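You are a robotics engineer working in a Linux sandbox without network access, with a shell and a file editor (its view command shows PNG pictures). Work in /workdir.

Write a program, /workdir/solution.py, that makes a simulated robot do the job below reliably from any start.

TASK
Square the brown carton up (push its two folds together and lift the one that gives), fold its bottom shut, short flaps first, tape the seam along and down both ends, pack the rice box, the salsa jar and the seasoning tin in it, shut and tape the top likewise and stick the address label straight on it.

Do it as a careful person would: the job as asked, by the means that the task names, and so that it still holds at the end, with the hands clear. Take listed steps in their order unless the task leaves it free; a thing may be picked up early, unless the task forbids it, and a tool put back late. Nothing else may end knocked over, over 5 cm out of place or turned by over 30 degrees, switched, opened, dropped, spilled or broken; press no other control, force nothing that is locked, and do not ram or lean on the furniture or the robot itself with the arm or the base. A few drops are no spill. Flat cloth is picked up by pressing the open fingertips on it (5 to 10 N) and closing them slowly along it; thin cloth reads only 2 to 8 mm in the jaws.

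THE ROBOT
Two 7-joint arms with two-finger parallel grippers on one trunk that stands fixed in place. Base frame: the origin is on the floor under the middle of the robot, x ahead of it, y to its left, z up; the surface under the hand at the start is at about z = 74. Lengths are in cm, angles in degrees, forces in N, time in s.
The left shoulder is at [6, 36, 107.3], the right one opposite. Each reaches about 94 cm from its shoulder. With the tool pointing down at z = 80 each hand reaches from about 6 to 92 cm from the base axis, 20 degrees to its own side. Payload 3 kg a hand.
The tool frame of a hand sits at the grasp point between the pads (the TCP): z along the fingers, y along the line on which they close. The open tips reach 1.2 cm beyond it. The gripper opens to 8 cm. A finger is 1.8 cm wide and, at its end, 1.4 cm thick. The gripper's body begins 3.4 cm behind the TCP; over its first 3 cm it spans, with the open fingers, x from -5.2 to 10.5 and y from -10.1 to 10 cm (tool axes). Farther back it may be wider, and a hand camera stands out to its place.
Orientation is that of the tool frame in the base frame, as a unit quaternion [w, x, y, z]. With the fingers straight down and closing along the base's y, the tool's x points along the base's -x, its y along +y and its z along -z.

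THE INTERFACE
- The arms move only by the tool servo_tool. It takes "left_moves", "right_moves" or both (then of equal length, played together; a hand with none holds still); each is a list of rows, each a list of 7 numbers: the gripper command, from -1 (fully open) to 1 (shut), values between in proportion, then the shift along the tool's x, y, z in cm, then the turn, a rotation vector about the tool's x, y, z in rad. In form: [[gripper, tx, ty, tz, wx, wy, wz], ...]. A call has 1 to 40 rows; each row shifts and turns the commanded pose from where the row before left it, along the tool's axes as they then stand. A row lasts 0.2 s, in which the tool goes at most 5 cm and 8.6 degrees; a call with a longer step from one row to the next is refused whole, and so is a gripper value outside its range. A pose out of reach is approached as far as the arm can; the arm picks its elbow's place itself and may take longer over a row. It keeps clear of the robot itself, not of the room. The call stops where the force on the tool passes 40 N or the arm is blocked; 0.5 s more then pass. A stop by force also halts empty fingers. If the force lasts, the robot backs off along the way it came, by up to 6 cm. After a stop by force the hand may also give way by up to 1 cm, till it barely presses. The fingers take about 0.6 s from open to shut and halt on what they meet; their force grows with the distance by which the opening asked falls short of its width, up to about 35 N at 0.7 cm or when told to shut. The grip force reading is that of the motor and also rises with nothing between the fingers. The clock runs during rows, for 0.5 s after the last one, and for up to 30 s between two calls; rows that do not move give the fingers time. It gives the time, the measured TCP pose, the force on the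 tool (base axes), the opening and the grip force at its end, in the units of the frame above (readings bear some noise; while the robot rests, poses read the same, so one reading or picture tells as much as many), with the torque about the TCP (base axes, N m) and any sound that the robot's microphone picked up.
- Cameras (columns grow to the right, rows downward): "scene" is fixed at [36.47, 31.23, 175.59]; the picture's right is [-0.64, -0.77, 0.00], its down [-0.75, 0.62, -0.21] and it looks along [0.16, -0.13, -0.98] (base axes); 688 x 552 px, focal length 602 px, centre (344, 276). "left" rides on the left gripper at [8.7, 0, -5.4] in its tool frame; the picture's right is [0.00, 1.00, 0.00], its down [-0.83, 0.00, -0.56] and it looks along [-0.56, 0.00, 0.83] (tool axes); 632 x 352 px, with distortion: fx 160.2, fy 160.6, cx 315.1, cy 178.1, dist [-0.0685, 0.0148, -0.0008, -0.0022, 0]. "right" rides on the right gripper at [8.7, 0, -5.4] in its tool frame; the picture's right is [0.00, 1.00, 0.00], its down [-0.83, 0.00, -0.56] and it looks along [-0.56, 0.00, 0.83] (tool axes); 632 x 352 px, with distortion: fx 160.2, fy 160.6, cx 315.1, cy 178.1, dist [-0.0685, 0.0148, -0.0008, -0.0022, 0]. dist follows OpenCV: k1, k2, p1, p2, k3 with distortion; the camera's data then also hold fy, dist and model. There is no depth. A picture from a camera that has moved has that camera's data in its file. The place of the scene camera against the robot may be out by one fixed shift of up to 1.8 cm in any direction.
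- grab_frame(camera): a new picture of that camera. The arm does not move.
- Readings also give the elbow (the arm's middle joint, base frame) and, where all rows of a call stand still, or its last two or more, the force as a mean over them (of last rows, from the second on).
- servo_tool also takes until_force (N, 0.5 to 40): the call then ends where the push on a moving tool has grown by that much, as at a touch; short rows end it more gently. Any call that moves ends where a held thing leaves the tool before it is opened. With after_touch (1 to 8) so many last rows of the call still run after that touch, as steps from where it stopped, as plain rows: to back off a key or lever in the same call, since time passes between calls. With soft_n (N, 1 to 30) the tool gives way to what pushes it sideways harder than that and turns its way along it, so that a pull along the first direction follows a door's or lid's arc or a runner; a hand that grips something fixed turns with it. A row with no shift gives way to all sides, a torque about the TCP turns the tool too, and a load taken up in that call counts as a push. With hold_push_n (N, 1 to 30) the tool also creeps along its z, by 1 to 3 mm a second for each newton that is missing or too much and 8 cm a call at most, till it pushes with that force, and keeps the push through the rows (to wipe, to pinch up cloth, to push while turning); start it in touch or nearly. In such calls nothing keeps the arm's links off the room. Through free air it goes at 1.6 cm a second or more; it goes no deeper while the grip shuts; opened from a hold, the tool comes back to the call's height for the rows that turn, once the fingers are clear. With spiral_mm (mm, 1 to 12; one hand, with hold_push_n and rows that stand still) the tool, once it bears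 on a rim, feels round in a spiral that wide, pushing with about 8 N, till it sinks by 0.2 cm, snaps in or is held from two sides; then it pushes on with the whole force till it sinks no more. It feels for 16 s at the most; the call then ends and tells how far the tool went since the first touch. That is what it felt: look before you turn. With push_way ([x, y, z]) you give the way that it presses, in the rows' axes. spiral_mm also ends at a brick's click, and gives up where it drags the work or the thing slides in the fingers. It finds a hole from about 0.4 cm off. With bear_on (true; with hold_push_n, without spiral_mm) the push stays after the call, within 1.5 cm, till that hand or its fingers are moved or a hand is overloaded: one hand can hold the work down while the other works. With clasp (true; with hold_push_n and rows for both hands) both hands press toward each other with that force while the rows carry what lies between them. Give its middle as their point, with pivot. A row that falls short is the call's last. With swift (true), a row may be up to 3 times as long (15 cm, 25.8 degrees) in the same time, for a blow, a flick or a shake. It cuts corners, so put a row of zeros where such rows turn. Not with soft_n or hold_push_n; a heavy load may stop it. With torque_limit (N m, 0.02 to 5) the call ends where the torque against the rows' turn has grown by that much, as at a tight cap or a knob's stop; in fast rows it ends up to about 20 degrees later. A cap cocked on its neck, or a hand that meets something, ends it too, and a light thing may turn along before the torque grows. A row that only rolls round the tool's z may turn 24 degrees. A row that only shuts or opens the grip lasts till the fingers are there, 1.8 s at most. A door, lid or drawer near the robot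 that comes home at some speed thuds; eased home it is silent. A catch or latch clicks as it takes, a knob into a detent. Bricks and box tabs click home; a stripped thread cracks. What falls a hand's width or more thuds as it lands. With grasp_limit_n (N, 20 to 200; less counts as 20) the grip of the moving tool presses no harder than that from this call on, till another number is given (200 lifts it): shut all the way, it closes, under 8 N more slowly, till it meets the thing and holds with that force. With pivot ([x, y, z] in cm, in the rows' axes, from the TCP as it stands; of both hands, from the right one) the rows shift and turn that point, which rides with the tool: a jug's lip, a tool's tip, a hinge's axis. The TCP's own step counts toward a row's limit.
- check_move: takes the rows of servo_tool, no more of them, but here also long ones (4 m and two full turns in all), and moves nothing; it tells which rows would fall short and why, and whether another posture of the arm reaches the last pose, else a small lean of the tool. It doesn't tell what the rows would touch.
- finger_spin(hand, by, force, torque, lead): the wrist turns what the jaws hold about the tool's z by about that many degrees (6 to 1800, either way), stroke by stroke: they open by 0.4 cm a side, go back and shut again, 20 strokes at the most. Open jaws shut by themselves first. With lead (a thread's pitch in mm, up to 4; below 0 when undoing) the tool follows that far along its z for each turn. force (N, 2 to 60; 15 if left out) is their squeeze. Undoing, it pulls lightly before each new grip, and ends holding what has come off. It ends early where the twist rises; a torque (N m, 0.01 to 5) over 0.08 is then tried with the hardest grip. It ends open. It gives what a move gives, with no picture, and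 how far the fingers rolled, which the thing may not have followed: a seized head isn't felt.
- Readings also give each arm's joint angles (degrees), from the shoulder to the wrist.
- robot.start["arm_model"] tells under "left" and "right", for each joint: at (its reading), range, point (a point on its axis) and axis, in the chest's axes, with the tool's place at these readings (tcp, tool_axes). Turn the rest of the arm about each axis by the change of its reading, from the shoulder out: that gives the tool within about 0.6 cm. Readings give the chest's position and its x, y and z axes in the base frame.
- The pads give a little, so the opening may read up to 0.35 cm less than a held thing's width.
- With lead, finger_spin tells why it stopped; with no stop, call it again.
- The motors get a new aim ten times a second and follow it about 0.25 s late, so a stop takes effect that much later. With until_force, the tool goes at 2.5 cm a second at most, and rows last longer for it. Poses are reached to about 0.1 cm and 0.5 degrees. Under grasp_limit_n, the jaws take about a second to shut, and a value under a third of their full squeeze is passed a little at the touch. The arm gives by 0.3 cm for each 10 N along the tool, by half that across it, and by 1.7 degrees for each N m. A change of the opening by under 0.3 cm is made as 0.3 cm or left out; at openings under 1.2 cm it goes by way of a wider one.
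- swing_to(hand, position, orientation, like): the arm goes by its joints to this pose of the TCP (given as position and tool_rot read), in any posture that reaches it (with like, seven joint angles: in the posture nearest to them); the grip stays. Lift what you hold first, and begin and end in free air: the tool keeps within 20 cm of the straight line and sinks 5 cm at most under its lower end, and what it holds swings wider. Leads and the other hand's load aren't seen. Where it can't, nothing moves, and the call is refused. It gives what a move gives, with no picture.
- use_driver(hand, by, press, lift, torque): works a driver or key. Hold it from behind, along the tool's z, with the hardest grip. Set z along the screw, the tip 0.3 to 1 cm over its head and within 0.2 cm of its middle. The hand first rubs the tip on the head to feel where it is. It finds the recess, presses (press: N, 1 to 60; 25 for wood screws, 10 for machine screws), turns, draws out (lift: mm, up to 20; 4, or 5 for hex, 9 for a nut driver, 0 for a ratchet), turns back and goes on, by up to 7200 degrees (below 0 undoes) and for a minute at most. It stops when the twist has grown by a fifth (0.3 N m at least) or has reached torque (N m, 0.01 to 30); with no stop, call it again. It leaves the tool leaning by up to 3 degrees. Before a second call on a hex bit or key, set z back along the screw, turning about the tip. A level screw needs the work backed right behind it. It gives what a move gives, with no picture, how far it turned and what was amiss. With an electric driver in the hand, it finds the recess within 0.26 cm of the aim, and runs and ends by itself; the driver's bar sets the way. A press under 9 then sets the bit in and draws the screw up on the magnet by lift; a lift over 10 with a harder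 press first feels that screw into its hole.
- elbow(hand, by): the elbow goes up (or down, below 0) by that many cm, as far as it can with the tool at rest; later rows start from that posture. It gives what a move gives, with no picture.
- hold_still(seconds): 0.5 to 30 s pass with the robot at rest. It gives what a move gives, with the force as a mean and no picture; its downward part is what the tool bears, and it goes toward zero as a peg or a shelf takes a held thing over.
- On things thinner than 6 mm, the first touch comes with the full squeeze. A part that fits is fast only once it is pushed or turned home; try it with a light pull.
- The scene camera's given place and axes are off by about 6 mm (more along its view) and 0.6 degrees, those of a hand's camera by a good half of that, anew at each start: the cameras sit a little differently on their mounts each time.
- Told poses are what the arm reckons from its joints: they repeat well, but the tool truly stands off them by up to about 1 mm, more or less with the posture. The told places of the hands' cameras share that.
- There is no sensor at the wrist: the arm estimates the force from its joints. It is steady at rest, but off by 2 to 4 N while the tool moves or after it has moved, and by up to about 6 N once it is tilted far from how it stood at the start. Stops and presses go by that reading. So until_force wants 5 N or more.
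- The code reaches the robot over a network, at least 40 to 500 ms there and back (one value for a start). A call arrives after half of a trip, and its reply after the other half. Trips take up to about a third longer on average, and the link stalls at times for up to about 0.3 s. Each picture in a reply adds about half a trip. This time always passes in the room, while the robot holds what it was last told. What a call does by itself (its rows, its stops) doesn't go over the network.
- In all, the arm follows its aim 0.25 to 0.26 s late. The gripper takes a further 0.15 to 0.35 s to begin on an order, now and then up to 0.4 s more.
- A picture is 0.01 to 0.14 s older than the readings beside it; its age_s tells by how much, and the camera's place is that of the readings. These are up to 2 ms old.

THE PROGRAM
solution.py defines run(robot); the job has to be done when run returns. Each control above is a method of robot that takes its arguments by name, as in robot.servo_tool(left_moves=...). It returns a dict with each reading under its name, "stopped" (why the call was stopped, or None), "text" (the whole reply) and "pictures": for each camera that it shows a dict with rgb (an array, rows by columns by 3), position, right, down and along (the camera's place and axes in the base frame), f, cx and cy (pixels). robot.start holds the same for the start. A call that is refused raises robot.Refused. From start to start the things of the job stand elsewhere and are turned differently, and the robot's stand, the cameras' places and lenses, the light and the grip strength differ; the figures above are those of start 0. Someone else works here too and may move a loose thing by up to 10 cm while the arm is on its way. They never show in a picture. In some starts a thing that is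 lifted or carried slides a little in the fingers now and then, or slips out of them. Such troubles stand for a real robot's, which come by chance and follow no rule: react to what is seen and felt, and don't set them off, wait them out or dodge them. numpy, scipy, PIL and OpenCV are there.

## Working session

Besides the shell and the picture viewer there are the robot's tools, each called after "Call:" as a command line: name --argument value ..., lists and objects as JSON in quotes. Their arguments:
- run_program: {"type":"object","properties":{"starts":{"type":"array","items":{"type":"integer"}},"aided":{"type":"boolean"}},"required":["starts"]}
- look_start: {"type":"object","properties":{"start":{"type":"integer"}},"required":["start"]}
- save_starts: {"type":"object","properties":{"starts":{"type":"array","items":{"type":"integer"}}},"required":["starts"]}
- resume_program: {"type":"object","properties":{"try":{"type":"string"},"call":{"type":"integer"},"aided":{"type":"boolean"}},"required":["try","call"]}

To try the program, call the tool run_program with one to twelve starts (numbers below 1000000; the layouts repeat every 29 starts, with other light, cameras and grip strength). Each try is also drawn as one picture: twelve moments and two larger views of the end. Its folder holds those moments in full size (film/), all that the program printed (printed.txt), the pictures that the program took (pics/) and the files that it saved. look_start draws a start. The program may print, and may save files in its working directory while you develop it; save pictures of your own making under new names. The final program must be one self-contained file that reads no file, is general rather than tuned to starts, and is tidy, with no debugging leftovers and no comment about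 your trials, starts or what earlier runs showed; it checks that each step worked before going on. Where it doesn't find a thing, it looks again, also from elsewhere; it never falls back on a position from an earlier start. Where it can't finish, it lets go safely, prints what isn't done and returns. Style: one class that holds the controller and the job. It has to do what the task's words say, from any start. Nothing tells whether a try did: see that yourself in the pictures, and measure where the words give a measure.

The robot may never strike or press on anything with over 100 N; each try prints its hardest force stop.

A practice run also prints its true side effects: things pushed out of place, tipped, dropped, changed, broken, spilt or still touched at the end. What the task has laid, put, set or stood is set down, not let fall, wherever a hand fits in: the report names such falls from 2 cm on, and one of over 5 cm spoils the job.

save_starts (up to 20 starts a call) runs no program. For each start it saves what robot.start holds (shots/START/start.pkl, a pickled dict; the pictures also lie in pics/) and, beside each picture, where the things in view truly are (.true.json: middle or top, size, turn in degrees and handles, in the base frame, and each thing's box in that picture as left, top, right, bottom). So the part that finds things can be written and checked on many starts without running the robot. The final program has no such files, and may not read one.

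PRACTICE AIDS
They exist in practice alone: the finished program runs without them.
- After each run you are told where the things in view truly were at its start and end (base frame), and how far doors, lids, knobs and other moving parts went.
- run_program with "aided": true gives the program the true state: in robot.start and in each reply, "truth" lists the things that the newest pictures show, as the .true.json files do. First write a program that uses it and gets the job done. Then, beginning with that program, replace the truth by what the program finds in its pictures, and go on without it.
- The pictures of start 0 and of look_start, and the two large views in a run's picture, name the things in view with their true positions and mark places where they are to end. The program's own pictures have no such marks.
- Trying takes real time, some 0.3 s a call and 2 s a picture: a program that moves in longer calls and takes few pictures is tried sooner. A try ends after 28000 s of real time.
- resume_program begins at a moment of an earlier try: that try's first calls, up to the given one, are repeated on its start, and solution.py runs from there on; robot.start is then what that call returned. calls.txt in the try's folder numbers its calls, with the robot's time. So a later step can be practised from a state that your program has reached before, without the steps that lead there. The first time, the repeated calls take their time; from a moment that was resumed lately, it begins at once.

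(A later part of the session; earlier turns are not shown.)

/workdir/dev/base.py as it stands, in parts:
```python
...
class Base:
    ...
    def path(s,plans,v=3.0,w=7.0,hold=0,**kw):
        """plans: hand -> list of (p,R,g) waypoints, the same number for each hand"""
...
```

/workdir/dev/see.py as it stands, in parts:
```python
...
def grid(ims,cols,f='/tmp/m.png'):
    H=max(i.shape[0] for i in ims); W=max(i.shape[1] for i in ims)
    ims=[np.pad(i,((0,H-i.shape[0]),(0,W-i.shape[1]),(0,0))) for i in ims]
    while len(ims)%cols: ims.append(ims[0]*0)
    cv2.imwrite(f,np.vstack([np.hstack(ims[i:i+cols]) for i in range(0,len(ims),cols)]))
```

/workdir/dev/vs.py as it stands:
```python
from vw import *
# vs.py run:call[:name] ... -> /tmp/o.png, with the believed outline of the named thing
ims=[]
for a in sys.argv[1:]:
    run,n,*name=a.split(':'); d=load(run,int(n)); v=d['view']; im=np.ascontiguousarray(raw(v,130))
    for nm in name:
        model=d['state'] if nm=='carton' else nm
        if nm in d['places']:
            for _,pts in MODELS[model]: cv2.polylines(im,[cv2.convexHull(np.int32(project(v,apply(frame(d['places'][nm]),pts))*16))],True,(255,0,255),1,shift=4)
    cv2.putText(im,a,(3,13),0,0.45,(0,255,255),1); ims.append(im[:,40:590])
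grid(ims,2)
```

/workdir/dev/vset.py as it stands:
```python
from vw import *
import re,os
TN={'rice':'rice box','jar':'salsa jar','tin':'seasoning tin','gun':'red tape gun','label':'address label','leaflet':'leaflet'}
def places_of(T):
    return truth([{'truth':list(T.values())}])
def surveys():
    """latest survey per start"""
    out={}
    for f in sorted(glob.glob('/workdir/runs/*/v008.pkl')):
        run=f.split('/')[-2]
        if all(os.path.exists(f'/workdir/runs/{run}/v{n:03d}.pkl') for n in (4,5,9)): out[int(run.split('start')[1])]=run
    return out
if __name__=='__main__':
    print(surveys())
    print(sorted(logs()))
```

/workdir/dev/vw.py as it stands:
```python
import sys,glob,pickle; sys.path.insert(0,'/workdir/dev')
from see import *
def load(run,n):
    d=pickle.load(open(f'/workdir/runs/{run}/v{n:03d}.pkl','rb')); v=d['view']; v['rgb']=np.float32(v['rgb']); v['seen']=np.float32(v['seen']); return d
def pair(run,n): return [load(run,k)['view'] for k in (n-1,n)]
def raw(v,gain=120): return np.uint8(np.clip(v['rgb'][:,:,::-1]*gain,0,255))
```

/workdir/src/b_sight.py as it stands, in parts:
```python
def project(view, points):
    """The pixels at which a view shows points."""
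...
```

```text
truly, at the start (base frame, cm): brown carton middle [47.7, 20.5, 74.2], turned -71.0 degrees; rice box middle [40.8, 40.0, 77.6], turned 87.0 degrees; brown carton inside top [43.4, 19.0, 82.3], turned -71.0 degrees; salsa jar middle [34.3, -12.4, 77.5], turned -68.0 degrees; seasoning tin middle [51.6, 47.2, 77.7], turned 13.0 degrees; address label middle [49.3, 59.9, 81.5], turned -87.0 degrees; brown carton back bottom flap middle [44.2, 2.4, 75.1], turned to 0.0 degrees (shut 90.0, open 0.0); brown carton back wall middle [52.8, 5.3, 75.1], turned to 178.0 degrees (shut 90.0, open 0.0); brown carton back top flap middle [61.5, 8.3, 75.1], turned to 0.0 degrees (shut 90.0, open 0.0); label feeder middle [51.9, 60.0, 77.7], turned -87.0 degrees; brown carton front bottom flap middle [39.0, 17.5, 74.2], turned to 0.0 degrees (shut 90.0, open 0.0); red tape gun middle [58.2, -17.8, 76.9], turned 32.0 degrees; brown carton left wall middle [46.5, 23.8, 74.8], turned to 2.0 degrees (shut 90.0, open 0.0); brown carton left bottom flap middle [38.3, 20.9, 74.8], turned to 0.0 degrees (shut 90.0, open 0.0); brown carton left top flap middle [54.8, 26.6, 74.8], turned to 0.0 degrees (shut 90.0, open 0.0); brown carton front top flap middle [56.3, 23.4, 74.2], turned to 0.0 degrees (shut 90.0, open 0.0)
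truly, at the end (base frame, cm): brown carton middle [54.7, 17.8, 79.2], turned 6.0 degrees; address label middle [55.8, 13.6, 84.5], turned -84.0 degrees; brown carton front top flap middle [55.1, 13.7, 84.3], turned to 90.0 degrees (shut 90.0, open 0.0); brown carton back top flap middle [56.5, 5.6, 84.3], turned to 89.6 degrees (shut 90.0, open 0.0); brown carton left top flap middle [48.2, 9.0, 83.9], turned to 89.7 degrees (shut 90.0, open 0.0); brown carton back wall middle [56.9, 1.5, 79.2], turned to 92.3 degrees (shut 90.0, open 0.0); brown carton right top flap middle [63.4, 10.3, 83.9], turned to 89.7 degrees (shut 90.0, open 0.0); red tape gun middle [58.1, -17.7, 76.9], turned 33.0 degrees; brown carton left wall middle [44.2, 8.5, 79.2], turned to 87.7 degrees (shut 90.0, open 0.0); leaflet middle [85.8, 24.6, 87.3], turned -88.0 degrees
truly, parts that move: brown carton back bottom flap turns from 90 (shut) to 0 (open) degrees: 0 at the start, 0 to 90.3 on the way, 90 at the end; brown carton back wall turns from 90 (shut) to 0 (open) degrees: 178 at the start, 45 to 178 on the way, 92.3 at the end; brown carton back top flap turns from 90 (shut) to 0 (open) degrees: 0 at the start, -41.6 to 90.1 on the way, 89.6 at the end; brown carton front bottom flap turns from 90 (shut) to 0 (open) degrees: 0 at the start, 0 to 90.3 on the way, 90 at the end; brown carton left wall turns from 90 (shut) to 0 (open) degrees: 2 at the start, 2 to 135 on the way, 87.7 at the end; brown carton left bottom flap turns from 90 (shut) to 0 (open) degrees: 0 at the start, 0 to 164.3 on the way, 89.7 at the end; brown carton left top flap turns from 90 (shut) to 0 (open) degrees: 0 at the start, -83.5 to 94.1 on the way, 89.7 at the end; brown carton front top flap turns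 from 90 (shut) to 0 (open) degrees: 0 at the start, -42.7 to 90.1 on the way, 90 at the end
all done

start 46: the program ran to its end; ended at 495 s after 410 calls; force stops 0; side effects: parcel spice was dropped, not set down; seasoning tin was let fall 23 cm into its place; picture: runs/084_start46/film.png
truly, at the start (base frame, cm): rice box middle [31.6, 51.9, 77.6], turned -25.0 degrees; brown carton inside top [42.9, 27.0, 82.3], turned -80.0 degrees; salsa jar middle [31.2, -6.7, 77.5], turned -119.0 degrees; seasoning tin middle [38.8, 43.9, 77.7], turned 166.0 degrees; address label middle [56.0, 51.2, 81.5], turned -83.0 degrees; brown carton back wall middle [50.0, 12.0, 75.1], turned to 178.0 degrees (shut 90.0, open 0.0); brown carton back bottom flap middle [41.0, 10.5, 75.1], turned to 0.0 degrees (shut 90.0, open 0.0); brown carton back top flap middle [59.0, 13.6, 75.1], turned to 0.0 degrees (shut 90.0, open 0.0); label feeder middle [58.5, 51.6, 77.7], turned -83.0 degrees; brown carton front bottom flap middle [38.3, 26.3, 74.2], turned to 0.0 degrees (shut 90.0, open 0.0); brown carton left bottom flap middle [38.1, 29.8, 74.8], turned to 0.0 degrees (shut 90.0, open 0.0); brown carton left wall middle [46.7, 31.3, 74.8], turned to 2.0 degrees (shut 90.0, open 0.0); brown carton front top flap middle [56.3, 29.3, 74.2], turned to 0.0 degrees (shut 90.0, open 0.0); red tape gun middle [54.2, -16.3, 76.9], turned 22.0 degrees; brown carton left top flap middle [55.4, 32.7, 74.8], turned to 0.0 degrees (shut 90.0, open 0.0); leaflet middle [79.5, 19.9, 87.3], turned -78.0 degrees
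truly, at the end (base frame, cm): rice box middle [31.6, 51.9, 77.6], turned -25.0 degrees; brown carton inside top [43.0, 26.9, 82.3], turned -80.0 degrees; salsa jar middle [31.2, -6.7, 77.5], turned -119.0 degrees; seasoning tin middle [40.5, 39.1, 76.3], turned 164.0 degrees; address label middle [56.0, 51.2, 81.5], turned -83.0 degrees; red tape gun middle [54.2, -16.3, 76.9], turned 22.0 degrees; brown carton left wall middle [46.8, 31.1, 74.8], turned to 2.0 degrees (shut 90.0, open 0.0); brown carton left bottom flap middle [38.2, 29.7, 74.8], turned to 0.3 degrees (shut 90.0, open 0.0); brown carton back bottom flap middle [41.1, 10.4, 75.1], turned to 0.0 degrees (shut 90.0, open 0.0); brown carton left top flap middle [55.4, 32.6, 74.8], turned to 0.0 degrees (shut 90.0, open 0.0); brown carton back wall middle [50.1, 11.9, 75.1], turned to 178.0 degrees (shut 90.0, open 0.0); label feeder middle [58.5, 51.6, 77.7], turned -83.0 degrees; brown carton front bottom flap middle [38.4, 26.1, 74.2], turned to 0.0 degrees (shut 90.0, open 0.0); brown carton front top flap middle [56.4, 29.2, 74.2], turned to -0.0 degrees (shut 90.0, open 0.0)
truly, parts that move: brown carton back wall turns from 90 (shut) to 0 (open) degrees: 178 at the start, 178 to 178 on the way, 178 at the end; brown carton back bottom flap turns from 90 (shut) to 0 (open) degrees: 0 at the start, 0 to 0 on the way, 0 at the end; brown carton back top flap turns from 90 (shut) to 0 (open) degrees: 0 at the start, 0 to 0 on the way, 0 at the end; brown carton front bottom flap turns from 90 (shut) to 0 (open) degrees: 0 at the start, 0 to 0.1 on the way, 0 at the end; brown carton left bottom flap turns from 90 (shut) to 0 (open) degrees: 0 at the start, 0 to 0.4 on the way, 0.3 at the end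; brown carton left wall turns from 90 (shut) to 0 (open) degrees: 2 at the start, 2 to 2 on the way, 2 at the end; brown carton front top flap turns from 90 (shut) to 0 (open) degrees: 0 at the start, 0 to 0 on the way, -0 at the end; brown carton left top flap turns from 90 (shut) to 0 (open) degrees: 0 at the start, 0 to 0 on the way, 0 at the end
FAILED 1 square the carton up the tin could not be grasped
1@26:stopped in row 6 (left hand): the held thing left the tool;  | 1@37:notdone | 1@110:the tin could not be grasped | 1@117:notdone | 1@188:the tin could not be grasped | 1@196:notdone | 1@264:the tin could not be grasped | 1@273:notdone

start 47: the program ran to its end; ended at 985 s after 561 calls; force stops 0; side effects: none; picture: runs/084_start47/film.png
truly, at the start (base frame, cm): brown carton middle [56.2, 20.0, 74.2], turned -13.0 degrees; rice box middle [57.6, 43.3, 77.6], turned 153.0 degrees; brown carton inside top [55.2, 15.6, 82.3], turned -13.0 degrees; salsa jar middle [46.1, -3.2, 77.5], turned 13.0 degrees; seasoning tin middle [43.7, 33.1, 77.7], turned 95.0 degrees; address label middle [76.3, 45.0, 81.5], turned -84.0 degrees; brown carton left top flap middle [54.8, 29.3, 74.8], turned to 0.0 degrees (shut 90.0, open 0.0); brown carton front top flap middle [58.3, 28.9, 74.2], turned to 0.0 degrees (shut 90.0, open 0.0); brown carton left wall middle [52.8, 20.8, 74.8], turned to 2.0 degrees (shut 90.0, open 0.0); brown carton left bottom flap middle [50.9, 12.2, 74.8], turned to 0.0 degrees (shut 90.0, open 0.0); brown carton front bottom flap middle [54.2, 11.1, 74.2], turned to 0.0 degrees (shut 90.0, open 0.0)
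truly, at the end (base frame, cm): brown carton middle [56.9, 18.0, 79.2], turned 5.0 degrees; address label middle [58.2, 13.5, 84.5], turned -86.0 degrees; brown carton front top flap middle [57.3, 13.9, 84.3], turned to 90.0 degrees (shut 90.0, open 0.0); brown carton back top flap middle [58.3, 5.7, 84.3], turned to 89.8 degrees (shut 90.0, open 0.0); brown carton left top flap middle [50.2, 9.3, 83.9], turned to 89.7 degrees (shut 90.0, open 0.0); brown carton back wall middle [58.6, 1.7, 79.2], turned to 91.3 degrees (shut 90.0, open 0.0); brown carton right top flap middle [65.4, 10.4, 83.9], turned to 89.7 degrees (shut 90.0, open 0.0); brown carton left wall middle [46.1, 8.9, 79.2], turned to 88.7 degrees (shut 90.0, open 0.0); brown carton right wall middle [69.4, 10.8, 79.2], turned to 88.7 degrees (shut 90.0, open 0.0); red tape gun middle [69.0, -24.3, 76.9], turned -2.0 degrees; brown carton back bottom flap middle [58.3, 5.7, 74.2], turned to 90.0 degrees (shut 90.0, open 0.0)
truly, parts that move: brown carton left top flap turns from 90 (shut) to 0 (open) degrees: 0 at the start, -82.4 to 91.7 on the way, 89.7 at the end; brown carton front top flap turns from 90 (shut) to 0 (open) degrees: 0 at the start, -42.4 to 90.1 on the way, 90 at the end; brown carton left wall turns from 90 (shut) to 0 (open) degrees: 2 at the start, 2 to 135 on the way, 88.7 at the end; brown carton left bottom flap turns from 90 (shut) to 0 (open) degrees: 0 at the start, 0 to 165.3 on the way, 89.7 at the end; brown carton front bottom flap turns from 90 (shut) to 0 (open) degrees: 0 at the start, 0 to 90.3 on the way, 90 at the end; brown carton back wall turns from 90 (shut) to 0 (open) degrees: 178 at the start, 45 to 178 on the way, 91.3 at the end; brown carton back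 top flap turns from 90 (shut) to 0 (open) degrees: 0 at the start, -41.8 to 90.1 on the way, 89.8 at the end; brown carton back bottom flap turns from 90 (shut) to 0 (open) degrees: 0 at the start, 0 to 90.3 on the way, 90 at the end
all done

start 48: the program ran to its end; ended at 946 s after 532 calls; force stops 0; side effects: none; picture: runs/084_start48/film.png
truly, at the start (base frame, cm): brown carton middle [57.6, 15.2, 74.2], turned -64.0 degrees; rice box middle [50.5, 52.6, 77.6], turned 3.0 degrees; brown carton inside top [53.6, 13.3, 82.3], turned -64.0 degrees; salsa jar middle [45.8, -14.1, 77.5], turned -83.0 degrees; seasoning tin middle [44.8, 38.8, 77.7], turned -62.0 degrees; address label middle [71.3, 48.9, 81.5], turned -70.0 degrees; brown carton back bottom flap middle [56.2, -3.2, 75.1], turned to 0.0 degrees (shut 90.0, open 0.0); brown carton back wall middle [64.5, 0.8, 75.1], turned to 178.0 degrees (shut 90.0, open 0.0); brown carton front bottom flap middle [49.3, 11.3, 74.2], turned to 0.0 degrees (shut 90.0, open 0.0); brown carton left bottom flap middle [48.2, 14.6, 74.8], turned to 0.0 degrees (shut 90.0, open 0.0); brown carton left wall middle [56.1, 18.4, 74.8], turned to 2.0 degrees (shut 90.0, open 0.0); red tape gun middle [68.9, -18.1, 76.9], turned 3.0 degrees; brown carton back top flap middle [72.7, 4.7, 75.1], turned to 0.0 degrees (shut 90.0, open 0.0); brown carton left top flap middle [63.9, 22.1, 74.8], turned to 0.0 degrees (shut 90.0, open 0.0); brown carton front top flap middle [65.8, 19.1, 74.2], turned to 0.0 degrees (shut 90.0, open 0.0); label feeder middle [73.8, 49.7, 77.7], turned -70.0 degrees
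truly, at the end (base frame, cm): brown carton middle [59.2, 22.2, 79.2], turned 4.0 degrees; address label middle [59.9, 17.5, 84.5], turned -87.0 degrees; brown carton front top flap middle [59.5, 18.1, 84.3], turned to 89.9 degrees (shut 90.0, open 0.0); brown carton left top flap middle [52.4, 13.7, 83.9], turned to 89.7 degrees (shut 90.0, open 0.0); brown carton back top flap middle [60.6, 9.9, 84.3], turned to 89.6 degrees (shut 90.0, open 0.0); brown carton right top flap middle [67.6, 14.4, 83.9], turned to 89.7 degrees (shut 90.0, open 0.0); brown carton back wall middle [60.9, 5.9, 79.2], turned to 92.3 degrees (shut 90.0, open 0.0); brown carton left wall middle [48.4, 13.3, 79.2], turned to 87.7 degrees (shut 90.0, open 0.0); red tape gun middle [69.1, -18.2, 76.9], turned 4.0 degrees; label feeder middle [73.8, 49.7, 77.7], turned -70.0 degrees
truly, parts that move: brown carton back bottom flap turns from 90 (shut) to 0 (open) degrees: 0 at the start, 0 to 90.3 on the way, 90 at the end; brown carton back wall turns from 90 (shut) to 0 (open) degrees: 178 at the start, 45 to 178 on the way, 92.3 at the end; brown carton front bottom flap turns from 90 (shut) to 0 (open) degrees: 0 at the start, 0 to 90.3 on the way, 90 at the end; brown carton left bottom flap turns from 90 (shut) to 0 (open) degrees: 0 at the start, 0 to 163.4 on the way, 89.7 at the end; brown carton left wall turns from 90 (shut) to 0 (open) degrees: 2 at the start, 2 to 135 on the way, 87.7 at the end; brown carton back top flap turns from 90 (shut) to 0 (open) degrees: 0 at the start, -42.2 to 90 on the way, 89.6 at the end; brown carton left top flap turns from 90 (shut) to 0 (open) degrees: 0 at the start, -82.8 to 91.1 on the way, 89.7 at the end; brown carton front top flap turns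 from 90 (shut) to 0 (open) degrees: 0 at the start, -43.2 to 90 on the way, 89.9 at the end
all done

start 49: the program ran to its end; ended at 937 s after 576 calls; force stops 0; side effects: seasoning tin was let fall 3 cm into its place; picture: runs/084_start49/film.png
truly, at the start (base frame, cm): rice box middle [70.1, 37.9, 77.6], turned 177.0 degrees; brown carton inside top [59.0, 23.4, 82.3], turned -110.0 degrees; salsa jar middle [46.0, -14.8, 77.5], turned -90.0 degrees; seasoning tin middle [45.8, 49.0, 77.7], turned 32.0 degrees; address label middle [67.0, 48.0, 81.5], turned -90.0 degrees; brown carton back top flap middle [66.2, 3.7, 75.1], turned to 0.0 degrees (shut 90.0, open 0.0); brown carton back wall middle [57.6, 6.8, 75.1], turned to 178.0 degrees (shut 90.0, open 0.0); brown carton left bottom flap middle [56.2, 28.2, 74.8], turned to 0.0 degrees (shut 90.0, open 0.0); red tape gun middle [60.4, -23.1, 76.9], turned 10.0 degrees; brown carton back bottom flap middle [49.1, 10.0, 75.1], turned to 0.0 degrees (shut 90.0, open 0.0); brown carton front bottom flap middle [54.6, 25.0, 74.2], turned to 0.0 degrees (shut 90.0, open 0.0); label feeder middle [69.6, 48.0, 77.7], turned -90.0 degrees; brown carton front top flap middle [71.7, 18.7, 74.2], turned to 0.0 degrees (shut 90.0, open 0.0); brown carton left wall middle [64.4, 25.1, 74.8], turned to 2.0 degrees (shut 90.0, open 0.0); brown carton left top flap middle [72.6, 22.1, 74.8], turned to 0.0 degrees (shut 90.0, open 0.0); leaflet middle [97.9, 11.0, 87.3], turned -90.0 degrees
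truly, at the end (base frame, cm): brown carton middle [51.5, 23.5, 79.2], turned 12.0 degrees; address label middle [53.1, 19.4, 84.5], turned -77.0 degrees; brown carton front top flap middle [52.3, 19.5, 84.3], turned to 90.0 degrees (shut 90.0, open 0.0); brown carton back top flap middle [54.7, 11.6, 84.3], turned to 89.7 degrees (shut 90.0, open 0.0); brown carton left top flap middle [46.0, 14.1, 83.9], turned to 89.7 degrees (shut 90.0, open 0.0); brown carton right top flap middle [61.0, 17.0, 83.9], turned to 89.7 degrees (shut 90.0, open 0.0); brown carton back wall middle [55.5, 7.6, 79.2], turned to 92.3 degrees (shut 90.0, open 0.0); brown carton left wall middle [42.1, 13.1, 79.2], turned to 87.7 degrees (shut 90.0, open 0.0); red tape gun middle [60.4, -23.1, 76.9], turned 11.0 degrees; brown carton right wall middle [64.9, 18.0, 79.2], turned to 87.7 degrees (shut 90.0, open 0.0); label feeder middle [69.6, 48.0, 77.7], turned -90.0 degrees
truly, parts that move: brown carton back top flap turns from 90 (shut) to 0 (open) degrees: 0 at the start, -42.5 to 90 on the way, 89.7 at the end; brown carton back wall turns from 90 (shut) to 0 (open) degrees: 178 at the start, 45 to 178 on the way, 92.3 at the end; brown carton left bottom flap turns from 90 (shut) to 0 (open) degrees: 0 at the start, 0 to 163 on the way, 89.7 at the end; brown carton back bottom flap turns from 90 (shut) to 0 (open) degrees: 0 at the start, 0 to 90.3 on the way, 90 at the end; brown carton front bottom flap turns from 90 (shut) to 0 (open) degrees: 0 at the start, 0 to 90.3 on the way, 90 at the end; brown carton front top flap turns from 90 (shut) to 0 (open) degrees: 0 at the start, -42.3 to 90 on the way, 90 at the end; brown carton left wall turns from 90 (shut) to 0 (open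) degrees: 2 at the start, 2 to 135 on the way, 87.7 at the end; brown carton left top flap turns from 90 (shut) to 0 (open) degrees: 0 at the start, -83.8 to 93.4 on the way, 89.7 at the end
all done
11@300:stopped in row 5 (left hand): the held thing left the tool;  | 11@311:notdone | 13@384:stopped (right hand): the held thing left the tool; the comm | 13@396:notdone

start 50: the program ran to its end; ended at 897 s after 490 calls; force stops 0; side effects: none; picture: runs/084_start50/film.png
truly, at the start (base frame, cm): rice box middle [50.8, 54.6, 77.6], turned 57.0 degrees; brown carton inside top [44.3, 31.9, 82.3], turned -71.0 degrees; salsa jar middle [39.3, -0.8, 77.5], turned -120.0 degrees; seasoning tin middle [36.3, 57.4, 77.7], turned 135.0 degrees; address label middle [61.7, 60.3, 81.5], turned -111.0 degrees; red tape gun middle [61.4, -14.0, 76.9], turned -2.0 degrees; brown carton back wall middle [53.7, 18.2, 75.1], turned to 178.0 degrees (shut 90.0, open 0.0); leaflet middle [78.7, 17.2, 87.3], turned -76.0 degrees; brown carton back bottom flap middle [45.0, 15.3, 75.1], turned to 0.0 degrees (shut 90.0, open 0.0); brown carton back top flap middle [62.3, 21.2, 75.1], turned to 0.0 degrees (shut 90.0, open 0.0); brown carton left bottom flap middle [39.1, 33.9, 74.8], turned to 0.0 degrees (shut 90.0, open 0.0); brown carton front bottom flap middle [39.9, 30.4, 74.2], turned to 0.0 degrees (shut 90.0, open 0.0); brown carton left wall middle [47.4, 36.7, 74.8], turned to 2.0 degrees (shut 90.0, open 0.0); brown carton left top flap middle [55.7, 39.5, 74.8], turned to 0.0 degrees (shut 90.0, open 0.0); brown carton front top flap middle [57.2, 36.3, 74.2], turned to 0.0 degrees (shut 90.0, open 0.0)
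truly, at the end (base frame, cm): brown carton middle [47.1, 29.7, 79.2], turned 18.0 degrees; address label middle [49.7, 25.4, 84.5], turned -72.0 degrees; brown carton front top flap middle [48.4, 25.8, 84.3], turned to 90.0 degrees (shut 90.0, open 0.0); brown carton back top flap middle [51.5, 18.2, 84.3], turned to 89.8 degrees (shut 90.0, open 0.0); brown carton left top flap middle [42.6, 19.8, 83.9], turned to 89.7 degrees (shut 90.0, open 0.0); brown carton right top flap middle [57.2, 24.2, 83.9], turned to 89.7 degrees (shut 90.0, open 0.0); brown carton back wall middle [52.8, 14.3, 79.2], turned to 92.3 degrees (shut 90.0, open 0.0); brown carton left wall middle [38.8, 18.4, 79.2], turned to 87.7 degrees (shut 90.0, open 0.0); red tape gun middle [61.3, -14.1, 76.9], turned -1.0 degrees; label feeder middle [64.2, 59.3, 77.7], turned -111.0 degrees
truly, parts that move: brown carton back wall turns from 90 (shut) to 0 (open) degrees: 178 at the start, 45 to 178 on the way, 92.3 at the end; brown carton back bottom flap turns from 90 (shut) to 0 (open) degrees: 0 at the start, 0 to 90.3 on the way, 90 at the end; brown carton back top flap turns from 90 (shut) to 0 (open) degrees: 0 at the start, -42.7 to 90.1 on the way, 89.8 at the end; brown carton left bottom flap turns from 90 (shut) to 0 (open) degrees: 0 at the start, 0 to 163.5 on the way, 89.7 at the end; brown carton front bottom flap turns from 90 (shut) to 0 (open) degrees: 0 at the start, 0 to 90.3 on the way, 90 at the end; brown carton left wall turns from 90 (shut) to 0 (open) degrees: 2 at the start, 2 to 135 on the way, 87.7 at the end; brown carton left top flap turns from 90 (shut) to 0 (open) degrees: 0 at the start, -82.8 to 94 on the way, 89.7 at the end; brown carton front top flap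 turns from 90 (shut) to 0 (open) degrees: 0 at the start, -44.2 to 90.1 on the way, 90 at the end
all done
```

```bash
cd /workdir; echo 41; W=170 dev/lg 084_start41 11 12 | head -24; echo 49; W=170 dev/lg 084_start49 11 12 | head -16; echo 46; W=170 dev/lg 084_start46 1 2 | head -40; echo 44;  W=170 dev/lg 084_start44 9 | head -30
```

```text
41
[292 t580] STEP 11 pack the tin
[292 t580] chose ['left', ([-1. , 0. , 0. , 0. , 0. , 6.8]), (3.4), (5.8)] 0s
[295 t588] swing left [-40. -27. 20. 137. 9. 68. 71.] off 1.0
[298 t592] mv l [45.7 48.9 88.6] F[0.7 -1.3 -0.6] w5.79
[299 t592] see tin [46. 48.9 100.6] 0.73 moved [0.3 0. 3.3] err [-0.08, -0.06] 1.6
[300 t594] mv l [45.9 49. 83.6] F[-2.5 -0.5 -1.5] w5.79
[301 t594] see tin [45.9 49. 102.3] 0.63 moved [-0.1 0.1 1.7] err [-0.17, 0.02] 3.3
[302 t596] mv l [46. 49. 80.8] F[-1.4 -2.6 -1.] w5.79
[303 t598] mv l [46. 49. 80.8] F[-1.6 -2.5 1.7] w3.36
[304 t599] mv l [46. 49. 82.8] F[-0.2 -0.6 -3.2] w3.36
[305 t601] >> stopped in row 5 (left hand): the held thing left the tool; the commanded pose is now the measured one
[305 t601] TROUBLE RuntimeError('stopped in row 5 (left hand): the held thing left the tool; the commanded pose is now the measured one') ['pack', 'pick', 'go', 'move', '
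 l [46 48.9 91.8] F[-1.8 -2.7 -2.2] q[-39 -7 22 152 4 34 80.] | r [36 -42 115.] F[0.8 0.1 1.5] q[-24 -48 10 148 7 80 -19.] gap 45.6 4 5
[308 t606] holding tin False 0.0 grip 31.9
[312 t609] IDENT tin ('tin lying', ([51.1, 50.7, 34.4])) [0.43, 0.82, 0.79] ([51.9, 50.1, 75.7], 101.0, 90)
[316 t612] see spread [51.6 18.1 6.3] 0.87 moved [0. 0. -0.1] [50.7, 26.2, 79.2] yaw 6.0 tilt 90 baB90 baT-18 baW92 frB90 frT-19 leB90 leT-41 leW88 riB90 riT-40 riW88
[316 t612] filling 84
[316 t612] NOT DONE
[316 t612] chose ['left', ([-1. , 0. , 0. , -0.6, 0. , 2.8]), (5.6), (8.0)] 0s
[317 t616] swing right [20. -52. -23. 147. -18. 82. 7.] off 2.0
[322 t622] mv l [50.4 50.5 84.6] F[-2. -1.4 0.2] w7.98
[323 t622] see tin [51.4 50.4 29.] 0.83 moved [0.7 -0.6 -18.5] err [-0.52, 0.32] 18.0
[324 t624] mv l [51. 50.1 79.5] F[-0.3 -1. -0.3] w7.98
[325 t624] see tin [52. 50.2 12.2] 0.80 moved [0.6 -0.2 -16.9] err [0.06, 0.11] 1.2
49
[288 t519] STEP 11 pack the tin
[288 t519] chose ['left', ([-1. , 0. , 0. , 0. , 0. , 6.8]), (3.4), (5.8)] 0s
[293 t530] mv l [45.5 49. 88.6] F[0.5 -1. 0.5] w5.8
[294 t530] see tin [45.7 49. -146.3] 0.66 moved [0.1 -0.1 0.8] err [-0.05, 0.01] 1.7
[295 t532] mv l [45.6 48.9 83.6] F[0. 0.1 0.2] w5.8
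[296 t532] see tin [45.7 49. -148.8] 0.61 moved [-0. 0. -2.5] err [-0.1, 0.04] -0.8
[297 t534] mv l [45.7 48.9 80.8] F[0.1 -1.4 -0.3] w5.8
[298 t536] mv l [45.7 48.9 80.8] F[0.3 -1.6 -0.1] w3.38
[299 t537] mv l [45.7 48.9 82.8] F[0.7 -0.4 -1.6] w3.38
[300 t538] >> stopped in row 5 (left hand): the held thing left the tool; the commanded pose is now the measured one
[300 t538] TROUBLE RuntimeError('stopped in row 5 (left hand): the held thing left the tool; the commanded pose is now the measured one') ['pack', 'pick', 'go', 'move', '
 l [45.5 48.9 90.7] F[-0.6 -1.2 -0.6] q[-18 -5 -0 153 0 32 -164.] | r [36 -42 115.] F[0.4 -0.4 1.6] q[-30 -49 14 148 10 80 -22.] gap 44.9 4 5
[303 t542] holding tin False 0.0 grip 30.3
[307 t547] IDENT tin ('tin on edge', ([39.5, 51.5, 163.9])) [0.41, 0.82, 0.84] ([39.5, 52.6, 75.7], 60.0, 90)
[311 t549] see spread [53.6 15.7 6.8] 0.85 moved [0. 0. 0.] [52.5, 23.9, 79.2] yaw 6.0 tilt 90 baB90 baT-18 baW92 frB90 frT-18 leB90 leT-42 leW88 riB90 riT-40 riW88
[311 t549] filling 87
46
[13 t22] STEP 1 square the carton up
[13 t22] chose [0.0, ([48.5, 19.4, 9.7]), None] 1s
[13 t22] chose ['left', ([-1. , 0. , 0. , 0. , 0. , 6.8]), (3.4), (5.8)] 0s
[13 t22] chose [42. 60. -13.9] 0s
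[13 t22] chose ['left', ([-1. , 0. , 0. , 0. , 0. , 6.8]), (3.4), (5.8)] 0s
[18 t32] mv l [38.9 43.5 88.6] F[-0.4 -0.9 0.4] w5.81
[19 t32] see tin [38.8 43.9 -13.9] 0.83 moved [0. 0.3 0.] err [0.02, 0.01] 0.1
[20 t34] mv l [38.8 43.8 83.6] F[-0.4 -2.4 -0.5] w5.81
[21 t34] see tin [38.8 44. -13.9] 0.84 moved [-0. 0.1 0.] err [-0.02, 0.08] 0.1
[22 t36] mv l [38.9 43.9 80.8] F[1.4 -1.5 -1.1] w5.81
[23 t38] mv l [38.9 43.9 80.8] F[0.9 -1.5 -1.1] w3.38
[24 t40] mv l [38.8 43.8 82.8] F[0.5 -1.5 -2.6] w3.38
[26 t43] >> heard: thud stopped in row 6 (left hand): the held thing left the tool; the commanded pose is now the measured one
[26 t43] TROUBLE RuntimeError('stopped in row 6 (left hand): the held thing left the tool; the commanded pose is now the measured one') ['square', 'settle', 'set_aside', 
 l [38.9 43.9 110.8] F[0.4 -2.4 -1.5] q[-24 -41 9 150 6 70 -33.] | r [36.1 -42 115] F[0.2 0.5 -0.3] q[16 -50 -20 147 -15 82 5.] gap 51.0 4 5
[28 t46] holding tin False 0.0 grip 16.6
[29 t48] swing left [14. -30. -16. 132. -6. 87. 13.] off 0.0
[33 t51] IDENT tin ('tin on edge', ([40. , 40.4, 2.3])) [0.07, 0.62, 0.67] ([40.6, 37.9, 76.4], 163.0, 88)
[37 t53] see flat [48.5 19.2 10.] 0.89 moved [0. -0.2 0.3] [47.4, 27.7, 74.2] yaw -80.0 tilt 0 baW178 leW2
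[37 t53] merits tall=0.16 flat=0.89
[37 t53] NOT DONE
[37 t53] chose [1.0, ([48.5, 19.2, 10.]), None] 1s
[37 t53] chose ['left', ([-1. , 0. , 0. , -0.6, 0. , 5.]), (3.4), (5.8)] 0s
[37 t53] chose [42. 60. -10.8] 0s
[37 t53] chose ['left', ([-1. , 0. , 0. , -0.6, 0. , 5.]), (3.4), (5.8)] 0s
[38 t59] swing right [-28. -48. 12. 148. 9. 80. -21.] off 0.0
[43 t66] swing left [109. 65. -134. 145. 40. 91. -58.] off 1.0
[46 t70] mv l [39.2 39.9 86.8] F[-0.8 -1.1 -1.5] w5.78
[47 t70] see tin [38.7 40.3 -16.2] 0.73 moved [-1.1 0.5 -5.4] err [-1.86, 2.43] 0.8
[48 t72] mv l [38.1 40.5 81.8] F[1.8 -0.8 -0.7] w5.78
[49 t72] see tin [37.9 39.9 7.4] 0.72 moved [-0.8 -0.5 23.6] err [-2.65, 1.98] 24.4
[50 t74] mv l [38.1 40.5 79.4] F[0. -2.6 -0.1] w5.81
[52 t76] IDENT tin ('tin on edge', ([39.3, 41. , -2.3])) [0.22, 0.65, 0.67] ([40.6, 37.9, 76.4], 163.0, 88)
[52 t76] chose ['left', ([-1. , 0. , 0. , -0.6, 0. , 5.]), (3.4), (5.8)] 0s
[58 t83] mv l [38.7 40.9 86.8] F[0.9 0.4 -1.6] w5.78
[59 t83] see tin [38.6 40.3 -14.3] 0.73 moved [-0.7 -0.7 -12.] err [-1.96, 2.37] 2.7
[60 t85] mv l [38.1 40.4 81.8] F[2.7 -2.4 -2.3] w5.78
[61 t85] see tin [37.7 40.5 -15.3] 0.69 moved [-0.9 0.2 -1.] err [-2.86, 2.62] 1.7
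[62 t87] mv l [38. 40.4 79.5] F[0.3 -2.6 0.9] w5.81
[64 t89] IDENT tin ('tin on edge', ([39.5, 41. , -2.3])) [0.21, 0.65, 0.66] ([40.6, 37.9, 76.4], 163.0, 88)
44
[251 t578] STEP 9 pack the rice
[251 t578] chose ['left', ([-0.8, 0. , 0.6, 1.2, 0. , 6.6]), (4.0), (6.4)] 1s
[251 t578] chose [28. 0. -153.2] 0s
[251 t578] chose ['left', ([-0.8, 0. , 0.6, 1.2, 0. , 6.6]), (4.0), (6.4)] 1s
[256 t594] mv l [82.6 4.6 88.3] F[0. -0.4 0.3] w6.4
[257 t594] see rice [83.7 5.6 -151.9] 0.96 moved [-0.1 0.3 1.2] err [-0.05, -0.0] 0.1
[258 t595] mv l [82.5 5. 83.3] F[-0.1 0.2 -0.1] w6.4
[259 t595] see rice [83.7 5.6 -151.6] 0.96 moved [0. 0. 0.3] err [-0.01, 0.03] 0.4
[260 t598] mv l [82.6 5. 80.6] F[1. 0.1 1.4] w6.4
[261 t600] mv l [82.6 5. 80.6] F[1. 0.1 1.3] w3.97
[262 t602] mv l [82.5 5. 82.5] F[1.1 -0.7 -2.3] w3.97
[267 t613] holding rice True 3.97 grip 42.1
[268 t615] mv l [27. -0.5 83.] F[1.1 0.1 -1.4] w3.97
[269 t618] mv l [26.9 -0.6 80.1] F[-0.4 -0.7 -1.8] w3.97
[270 t620] >> heard: thud 
[270 t620] mv l [26.9 -0.6 80.1] F[-0.5 -1. 0.4] w6.37
[272 t623] chose ['right', ([-1. , 0. , 0. , 1.2, 0. , 6.6]), (4.0), (6.4)] 0s
[276 t636] swing right [74. -26. -13. 138. -6. 68. -142.] off 1.0
[279 t640] mv r [26.9 -0.6 88.4] F[1.4 0. 0.2] w6.4
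[280 t640] see rice [28. 0. -153.2] -0.32 moved [0. 0. 0.] err [-24.0, 12.8] -27.2
[282 t642] IDENT rice False False ([52.0, -12.8, 3.6], -36.0, 180)
[284 t647] swing left [-93. 4. 126. 107. 1. 85. 25.] off 7.0
[285 t652] swing right [-33. -14. 30. 117. 8. 85. 2.] off 2.0
[289 t653] IDENT rice False False ([52.0, -12.8, 3.6], -36.0, 180)
[293 t656] IDENT rice ('rice lying', ([43.2, 55.2, 97.2])) [-0.0, 0.9] ([52.0, -12.8, 3.6], -36.0, 180)
[293 t656] chose ['left', ([-1. , 0. , 0. , 1.8, 0. , 3.4]), (7.2), 8.0] 0s
[298 t668] mv l [42.9 57. 85.2] F[-0.4 1.1 0.4] w7.99
[299 t668] see rice [46.6 60.7 45.2] 0.85 moved [3.4 5.5 -52.] err [-5.45, 73.52] -8.8
[301 t670] IDENT rice False False ([52.0, -12.8, 3.6], -36.0, 180)
[306 t676] IDENT rice False False ([52.0, -12.8, 3.6], -36.0, 180)
```

```bash
cd /workdir; W=150 dev/lg 084_start41 11 12 | sed -n 22,60p | grep -v ' mv '; W=150 dev/lg 084_start49 11 12 | sed -n 17,70p | grep -v ' mv '; dev/py dev/vs.py 084_start41:323:tin 084_start41:325 084_start46:47 084_start46:52 
```

```text
[323 t622] see tin [51.4 50.4 29.] 0.83 moved [0.7 -0.6 -18.5] err [-0.52, 0.32] 18.0
[325 t624] see tin [52. 50.2 12.2] 0.80 moved [0.6 -0.2 -16.9] err [0.06, 0.11] 1.2
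[331 t636] swing left [-53. -36. 59. 125. 31. 85. 90.] off 2.0
[334 t639] holding tin True 5.84 grip 40.2
[344 t653] see spread [51.6 18.2 6.1] 0.83 moved [0. 0.1 -0.3] [50.7, 26.3, 79.2] yaw 5.0 tilt 90 baB90 baT-18 baW92 frB90 frT-19 leB90 leT-41 leW88 r
[344 t653] filling 110
[344 t653] STEP 12 fold its top
[311 t549] NOT DONE
[311 t549] chose ['left', ([-1. , 0. , 0. , -0.6, 0. , 5.]), (3.4), (5.8)] 0s
[312 t553] swing right [20. -52. -23. 147. -18. 82. 7.] off 2.0
[315 t557] swing left [-97. -64. 52. 139. 46. 92. 98.] off 3.0
[319 t561] see tin [41.8 51.3 198.5] 0.74 moved [2.2 -0.1 34.1] err [2.26, -1.3] -41.5
[321 t562] IDENT tin ('tin lying', ([40.4, 52.2, 150.5])) [0.57, 0.82, 0.75] ([39.5, 52.6, 75.7], 60.0, 90)
[321 t562] chose ['left', ([-1. , 0. , 0. , -0.6, 0. , 2.8]), (5.6), (8.0)] 0s
[328 t568] see tin [39.7 52.6 148.7] 0.87 moved [-0.7 0.4 -1.7] err [0.24, -0.03] -1.3
[330 t570] see tin [39.5 52.7 148.5] 0.89 moved [-0.2 0.1 -0.2] err [0.02, 0.11] -1.5
[338 t584] holding tin True 5.59 grip 38.3
[348 t598] see spread [53.6 15.6 7.1] 0.82 moved [0. -0.1 0.3] [52.5, 23.9, 79.2] yaw 6.0 tilt 90 baB90 baT-18 baW92 frB90 frT-18 leB90 leT-42 leW88 r
[348 t598] filling 106
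[348 t598] STEP 12 fold its top
```

View /tmp/m.png

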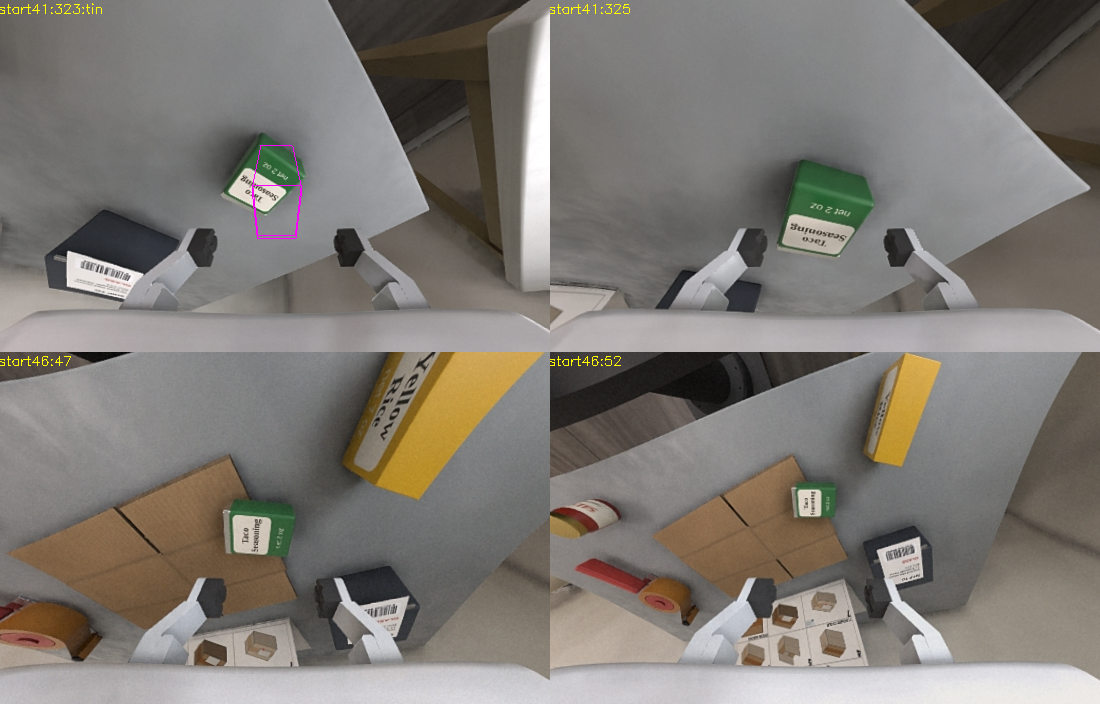

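```bash
cd /workdir; grep -n "'carton': array" runs/084_start44/log.txt | cut -c1-600; cat > /tmp/a.py <<'E'
import sys; sys.path.insert(0,'/workdir/dev')
from vset import *
run='084_start44'; tb=pickle.load(open(f'/workdir/runs/{run}/state1.pkl','rb'))['table']
ns=sorted(int(f[-7:-4]) for f in glob.glob(f'/workdir/runs/{run}/v0[0-2]*.pkl')); print(ns)
ims=[]
for n in ns[:8][-4:]:
    v=load(run,n)['view']; im=np.ascontiguousarray(raw(v,130))
    for e in tb:
        p=-e[2]*e[:2]+np.linspace(-120,120,200)[:,None]*np.array([-e[1],e[0]])
        for q in project(v,np.c_[p,np.full(200,74.)]): cv2.circle(im,tuple(int(x) for x in q),1,(255,0,255))
    cv2.circle(im,tuple(int(x) for x in project(v,np.array([[28,0,74.]]))[0]),4,(0,0,255))
    ims.append(im[:,40:590])
grid(ims,2)
E
dev/py /tmp/a.py
```

```text
3:[13 t28] {'carton': array([ 61.8, -29.7, -24.9]), 'leaflet': array([ 91.6, -54.4, -29.9]), 'gun': array([ 38.7, -63.7, -12. ]), 'label': array([ 89. , -13.6,  -7.6]), 'rice': array([  83.7,    5.2, -154. ]), 'jar': array([ 33.7, -43.4,   0. ]), 'tin': array([ 83.5, -29. ,  44.6])} [[-1.0, -0.01, 19.14], [0.01, -1.0, -73.1], [1.0, 0.01, -98.19], [-0.01, 1.0, -8.78]]
[4, 5, 8, 9, 12, 13, 19, 21, 25, 26]
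```

View /tmp/m.png

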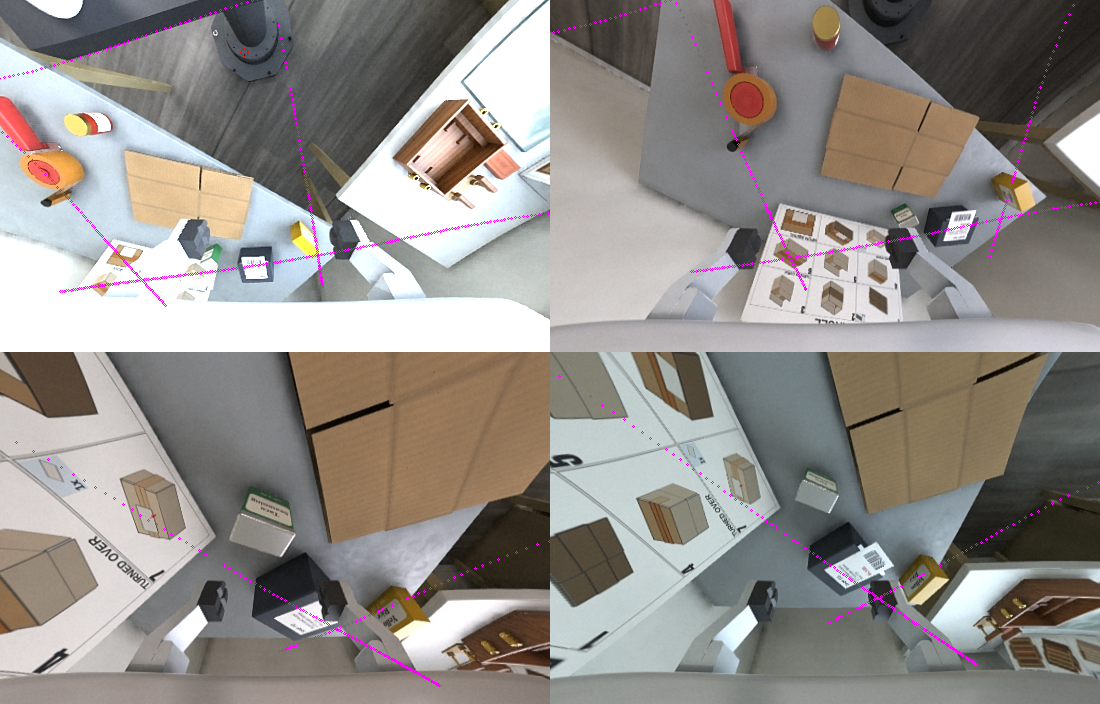

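```bash
cd /workdir; W=260 dev/lg 084_start29 4 5 | grep -v 'see gun\| mv ' | head -34; echo;  W=260 dev/lg 084_start38 4 5 | grep -v 'see gun\| mv ' | head -18; echo; W=260 dev/lg 084_start32 6 7 | grep -v ' mv ' | head -18;
```

```text
[66 t155] STEP 4 tape its bottom
[66 t155] chose [(0.08384793577238292), ([52., 16., 6.]), (18.2,)] 3s
[67 t161] swing left [-120. 40. 110. 142. 44. 61. 67.] off 2.0
[80 t183] see bottom folded [52. 16.1 5.6] 0.85 moved [-0. 0.1 -0.4] [51.6, 24.3, 87.1] yaw -174.0 tilt 90 baB46 baT1 baW92 frB46 leB88 leW88 riB88 riW88
[80 t183] chose ['right', ([-1. , 0. , -0.3, -4. , -1.7, 2.6]), 2.2, 4.6] 0s
[83 t189] swing right [89. -55. -53. 141. -53. 73. 50.] off 0.0
[94 t204] TROUBLE RuntimeError('it is out of reach') ['tape', 'enter']
 l [36 41.9 115] F[1.1 -0.7 -0.1] q[-133 65 142 145 -34 93 26.] | r [46.8 -20.5 112] F[0 -1 -5.6] q[88 -54 -53 141 -52 72 50.] gap 42.3 15 27
[96 t207] holding gun True 2.2 grip 23.6
[98 t210] refused right [104. -5. -80. 108. -4. 105. 14.] [133. 58. -125. 141. 51. 70. -29.] 2 it found no way there; nothing moved
[98 t210] refused right [104. -5. -80. 108. -4. 105. 14.] [130. 61. -124. 140. 54. 73. -31.] 2 it found no way there; nothing moved
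[100 t217] swing right [-46. -57. 54. 141. 51. 70. -28.] off 3.0
[103 t220] holding gun True 2.2 grip 24.1
[111 t234] swing left [-88. 68. 123. 122. -44. 109. 56.] off 2.0
[115 t236] see bottom taped [52.1 16.1 5.6] 0.86 moved [0.1 0. 0.] [51.6, 24.3, 87.1] yaw -174.0 tilt 90 baB46 baT1 baW92 frB46 leB88 leW88 riB88 riW88
[115 t236] merits bottom taped=0.86 bottom folded=0.85
[115 t236] tape? [-10.5 18.3] False
[115 t236] NOT DONE
[115 t236] chose [(0.07401988193348673), ([52., 16., 6.]), (18.2,)] 2s
[116 t242] swing left [-116. 45. 108. 142. 39. 58. 70.] off 1.0
[129 t264] see bottom folded [52. 16. 5.6] 0.85 moved [0. 0. -0.4] [51.4, 24.2, 87.1] yaw -174.0 tilt 90 baB46 baT1 baW91 frB46 leB88 leW89 riB88 riW89
[129 t264] chose ['right', ([-1. , 0. , -0.3, -4. , -1.7, 2.6]), 2.2, 4.6] 0s
[132 t270] swing left [-62. -61. 35. 146. 30. 90. -44.] off 1.0
[145 t288] TROUBLE RuntimeError('it is out of reach') ['tape', 'enter']
 l [36 42 115.] F[-1 0.8 -0.6] q[-62 -61 35 146 30 89 -43.] | r [47.1 -20.5 112] F[1.6 0.6 -5] q[-43 -52 53 141 46 67 -27.] gap 10.2 4 5
[147 t290] holding gun True 2.2 grip 24.5
[151 t298] swing right [-82. 66. 124. 139. -61. 83. 54.] off 1.0
[154 t300] holding gun True 2.2 grip 23.8
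[162 t315] swing left [-11. -22. 10. 126. 5. 85. 5.] off 1.0
[166 t316] see bottom taped [51.9 15.9 5.6] 0.85 moved [-0.1 -0.1 0.] [51.4, 24.2, 87.1] yaw -174.0 tilt 90 baB46 baT1 baW91 frB46 leB88 leW89 riB88 riW89
[166 t316] merits bottom taped=0.85 bottom folded=0.85
[166 t316] tape? [-10.5 18.3] False
[166 t316] NOT DONE
[166 t316] chose [(0.07401988193348663), ([52., 16., 6.]), (18.2,)] 2s

[90 t230] STEP 4 tape its bottom
[90 t230] chose [(0.08500205034289321), ([52., 16., 6.]), (18.2,)] 3s
[91 t238] swing left [-116. 43. 107. 141. 41. 59. 69.] off 1.0
[104 t262] see bottom folded [52.1 16. 5.] 0.90 moved [0.1 0. -1.] [51.6, 24.3, 87.1] yaw -174.0 tilt 90 baB46 baW91 frB46 leB88 leW89 riB88 riW89
[104 t262] chose ['right', ([-1. , 0. , -0.3, -4. , -1.7, 2.6]), 2.2, 4.6] 0s
[107 t269] swing right [86. -38. -60. 132. -42. 60. 31.] off 4.0
[118 t289] TROUBLE RuntimeError('it is out of reach') ['tape', 'enter']
 l [36 42 114.9] F[-0.1 -0.1 0.1] q[-132 66 141 145 -35 94 28.] | r [54.8 -21.9 112] F[0.8 -2.4 -2.7] q[87 -38 -61 131 -43 60 31.] gap 45.8 15 27
[120 t292] holding gun True 2.21 grip 25.2
[121 t294] refused right [91. -4. -73. 109. -3. 85. 4.] [121. 43. -116. 130. 47. 64. -33.] 2 it found no way there; nothing moved
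[121 t294] refused right [91. -4. -73. 109. -3. 85. 4.] [119. 46. -116. 130. 50. 66. -35.] 2 it found no way there; nothing moved
[123 t302] swing right [-54. -37. 61. 131. 41. 59. -29.] off 3.0
[126 t305] holding gun True 2.21 grip 24.9
[134 t322] swing left [-88. 68. 123. 122. -44. 109. 56.] off 2.0
[138 t324] see bottom folded [52.1 16. 5.] 0.90 moved [0. 0. 0.] [51.6, 24.3, 87.1] yaw -174.0 tilt 90 baB46 baW91 frB46 leB88 leW89 riB88 riW89
[138 t324] merits bottom taped=0.88 bottom folded=0.90
[138 t324] tape? [-10.5 18.3] False
[138 t324] NOT DONE

[150 t335] STEP 6 turn it on its side
[150 t335] chose [(1.2051658183319627), ([64., 12., 0.]), (2,)] 3s
[155 t352] swing left [28. 13. -46. 122. 86. 107. 27.] off 3.0
[166 t380] CHECK ERROR RuntimeError('the left hand fell short')
[166 t380] TROUBLE RuntimeError('the left hand fell short') ['check', 'became', 'inspect', 'inspect', 'look', 'enter', 'rise', 'move', 'move']
 l [65.4 26.4 110.1] F[1.7 -0.5 2.1] q[18 25 -34 108 91 109 119.] | r [65.3 -2.6 110.9] F[0.4 2.1 -0.7] q[-21 26 40 108 88 67 119.] gap 26.7 37 34
[173 t391] swing left [66. -4. -60. 107. -2. 86. 12.] off 3.0
[174 t394] swing right [-91. 5. 118. 107. -0. 85. 22.] off 7.0
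[178 t396] see on its side [64. 11.8 0.] 0.85 moved [0. -0.2 0.] [64.0, 20.2, 85.9] yaw -90.0 tilt 92 baB90 baW92 frB90 frT1 leB90 leW88 riB90 riW88
[178 t396] merits on its side=0.85 bottom taped=0.64
[178 t396] STEP 7 turn it upright
```

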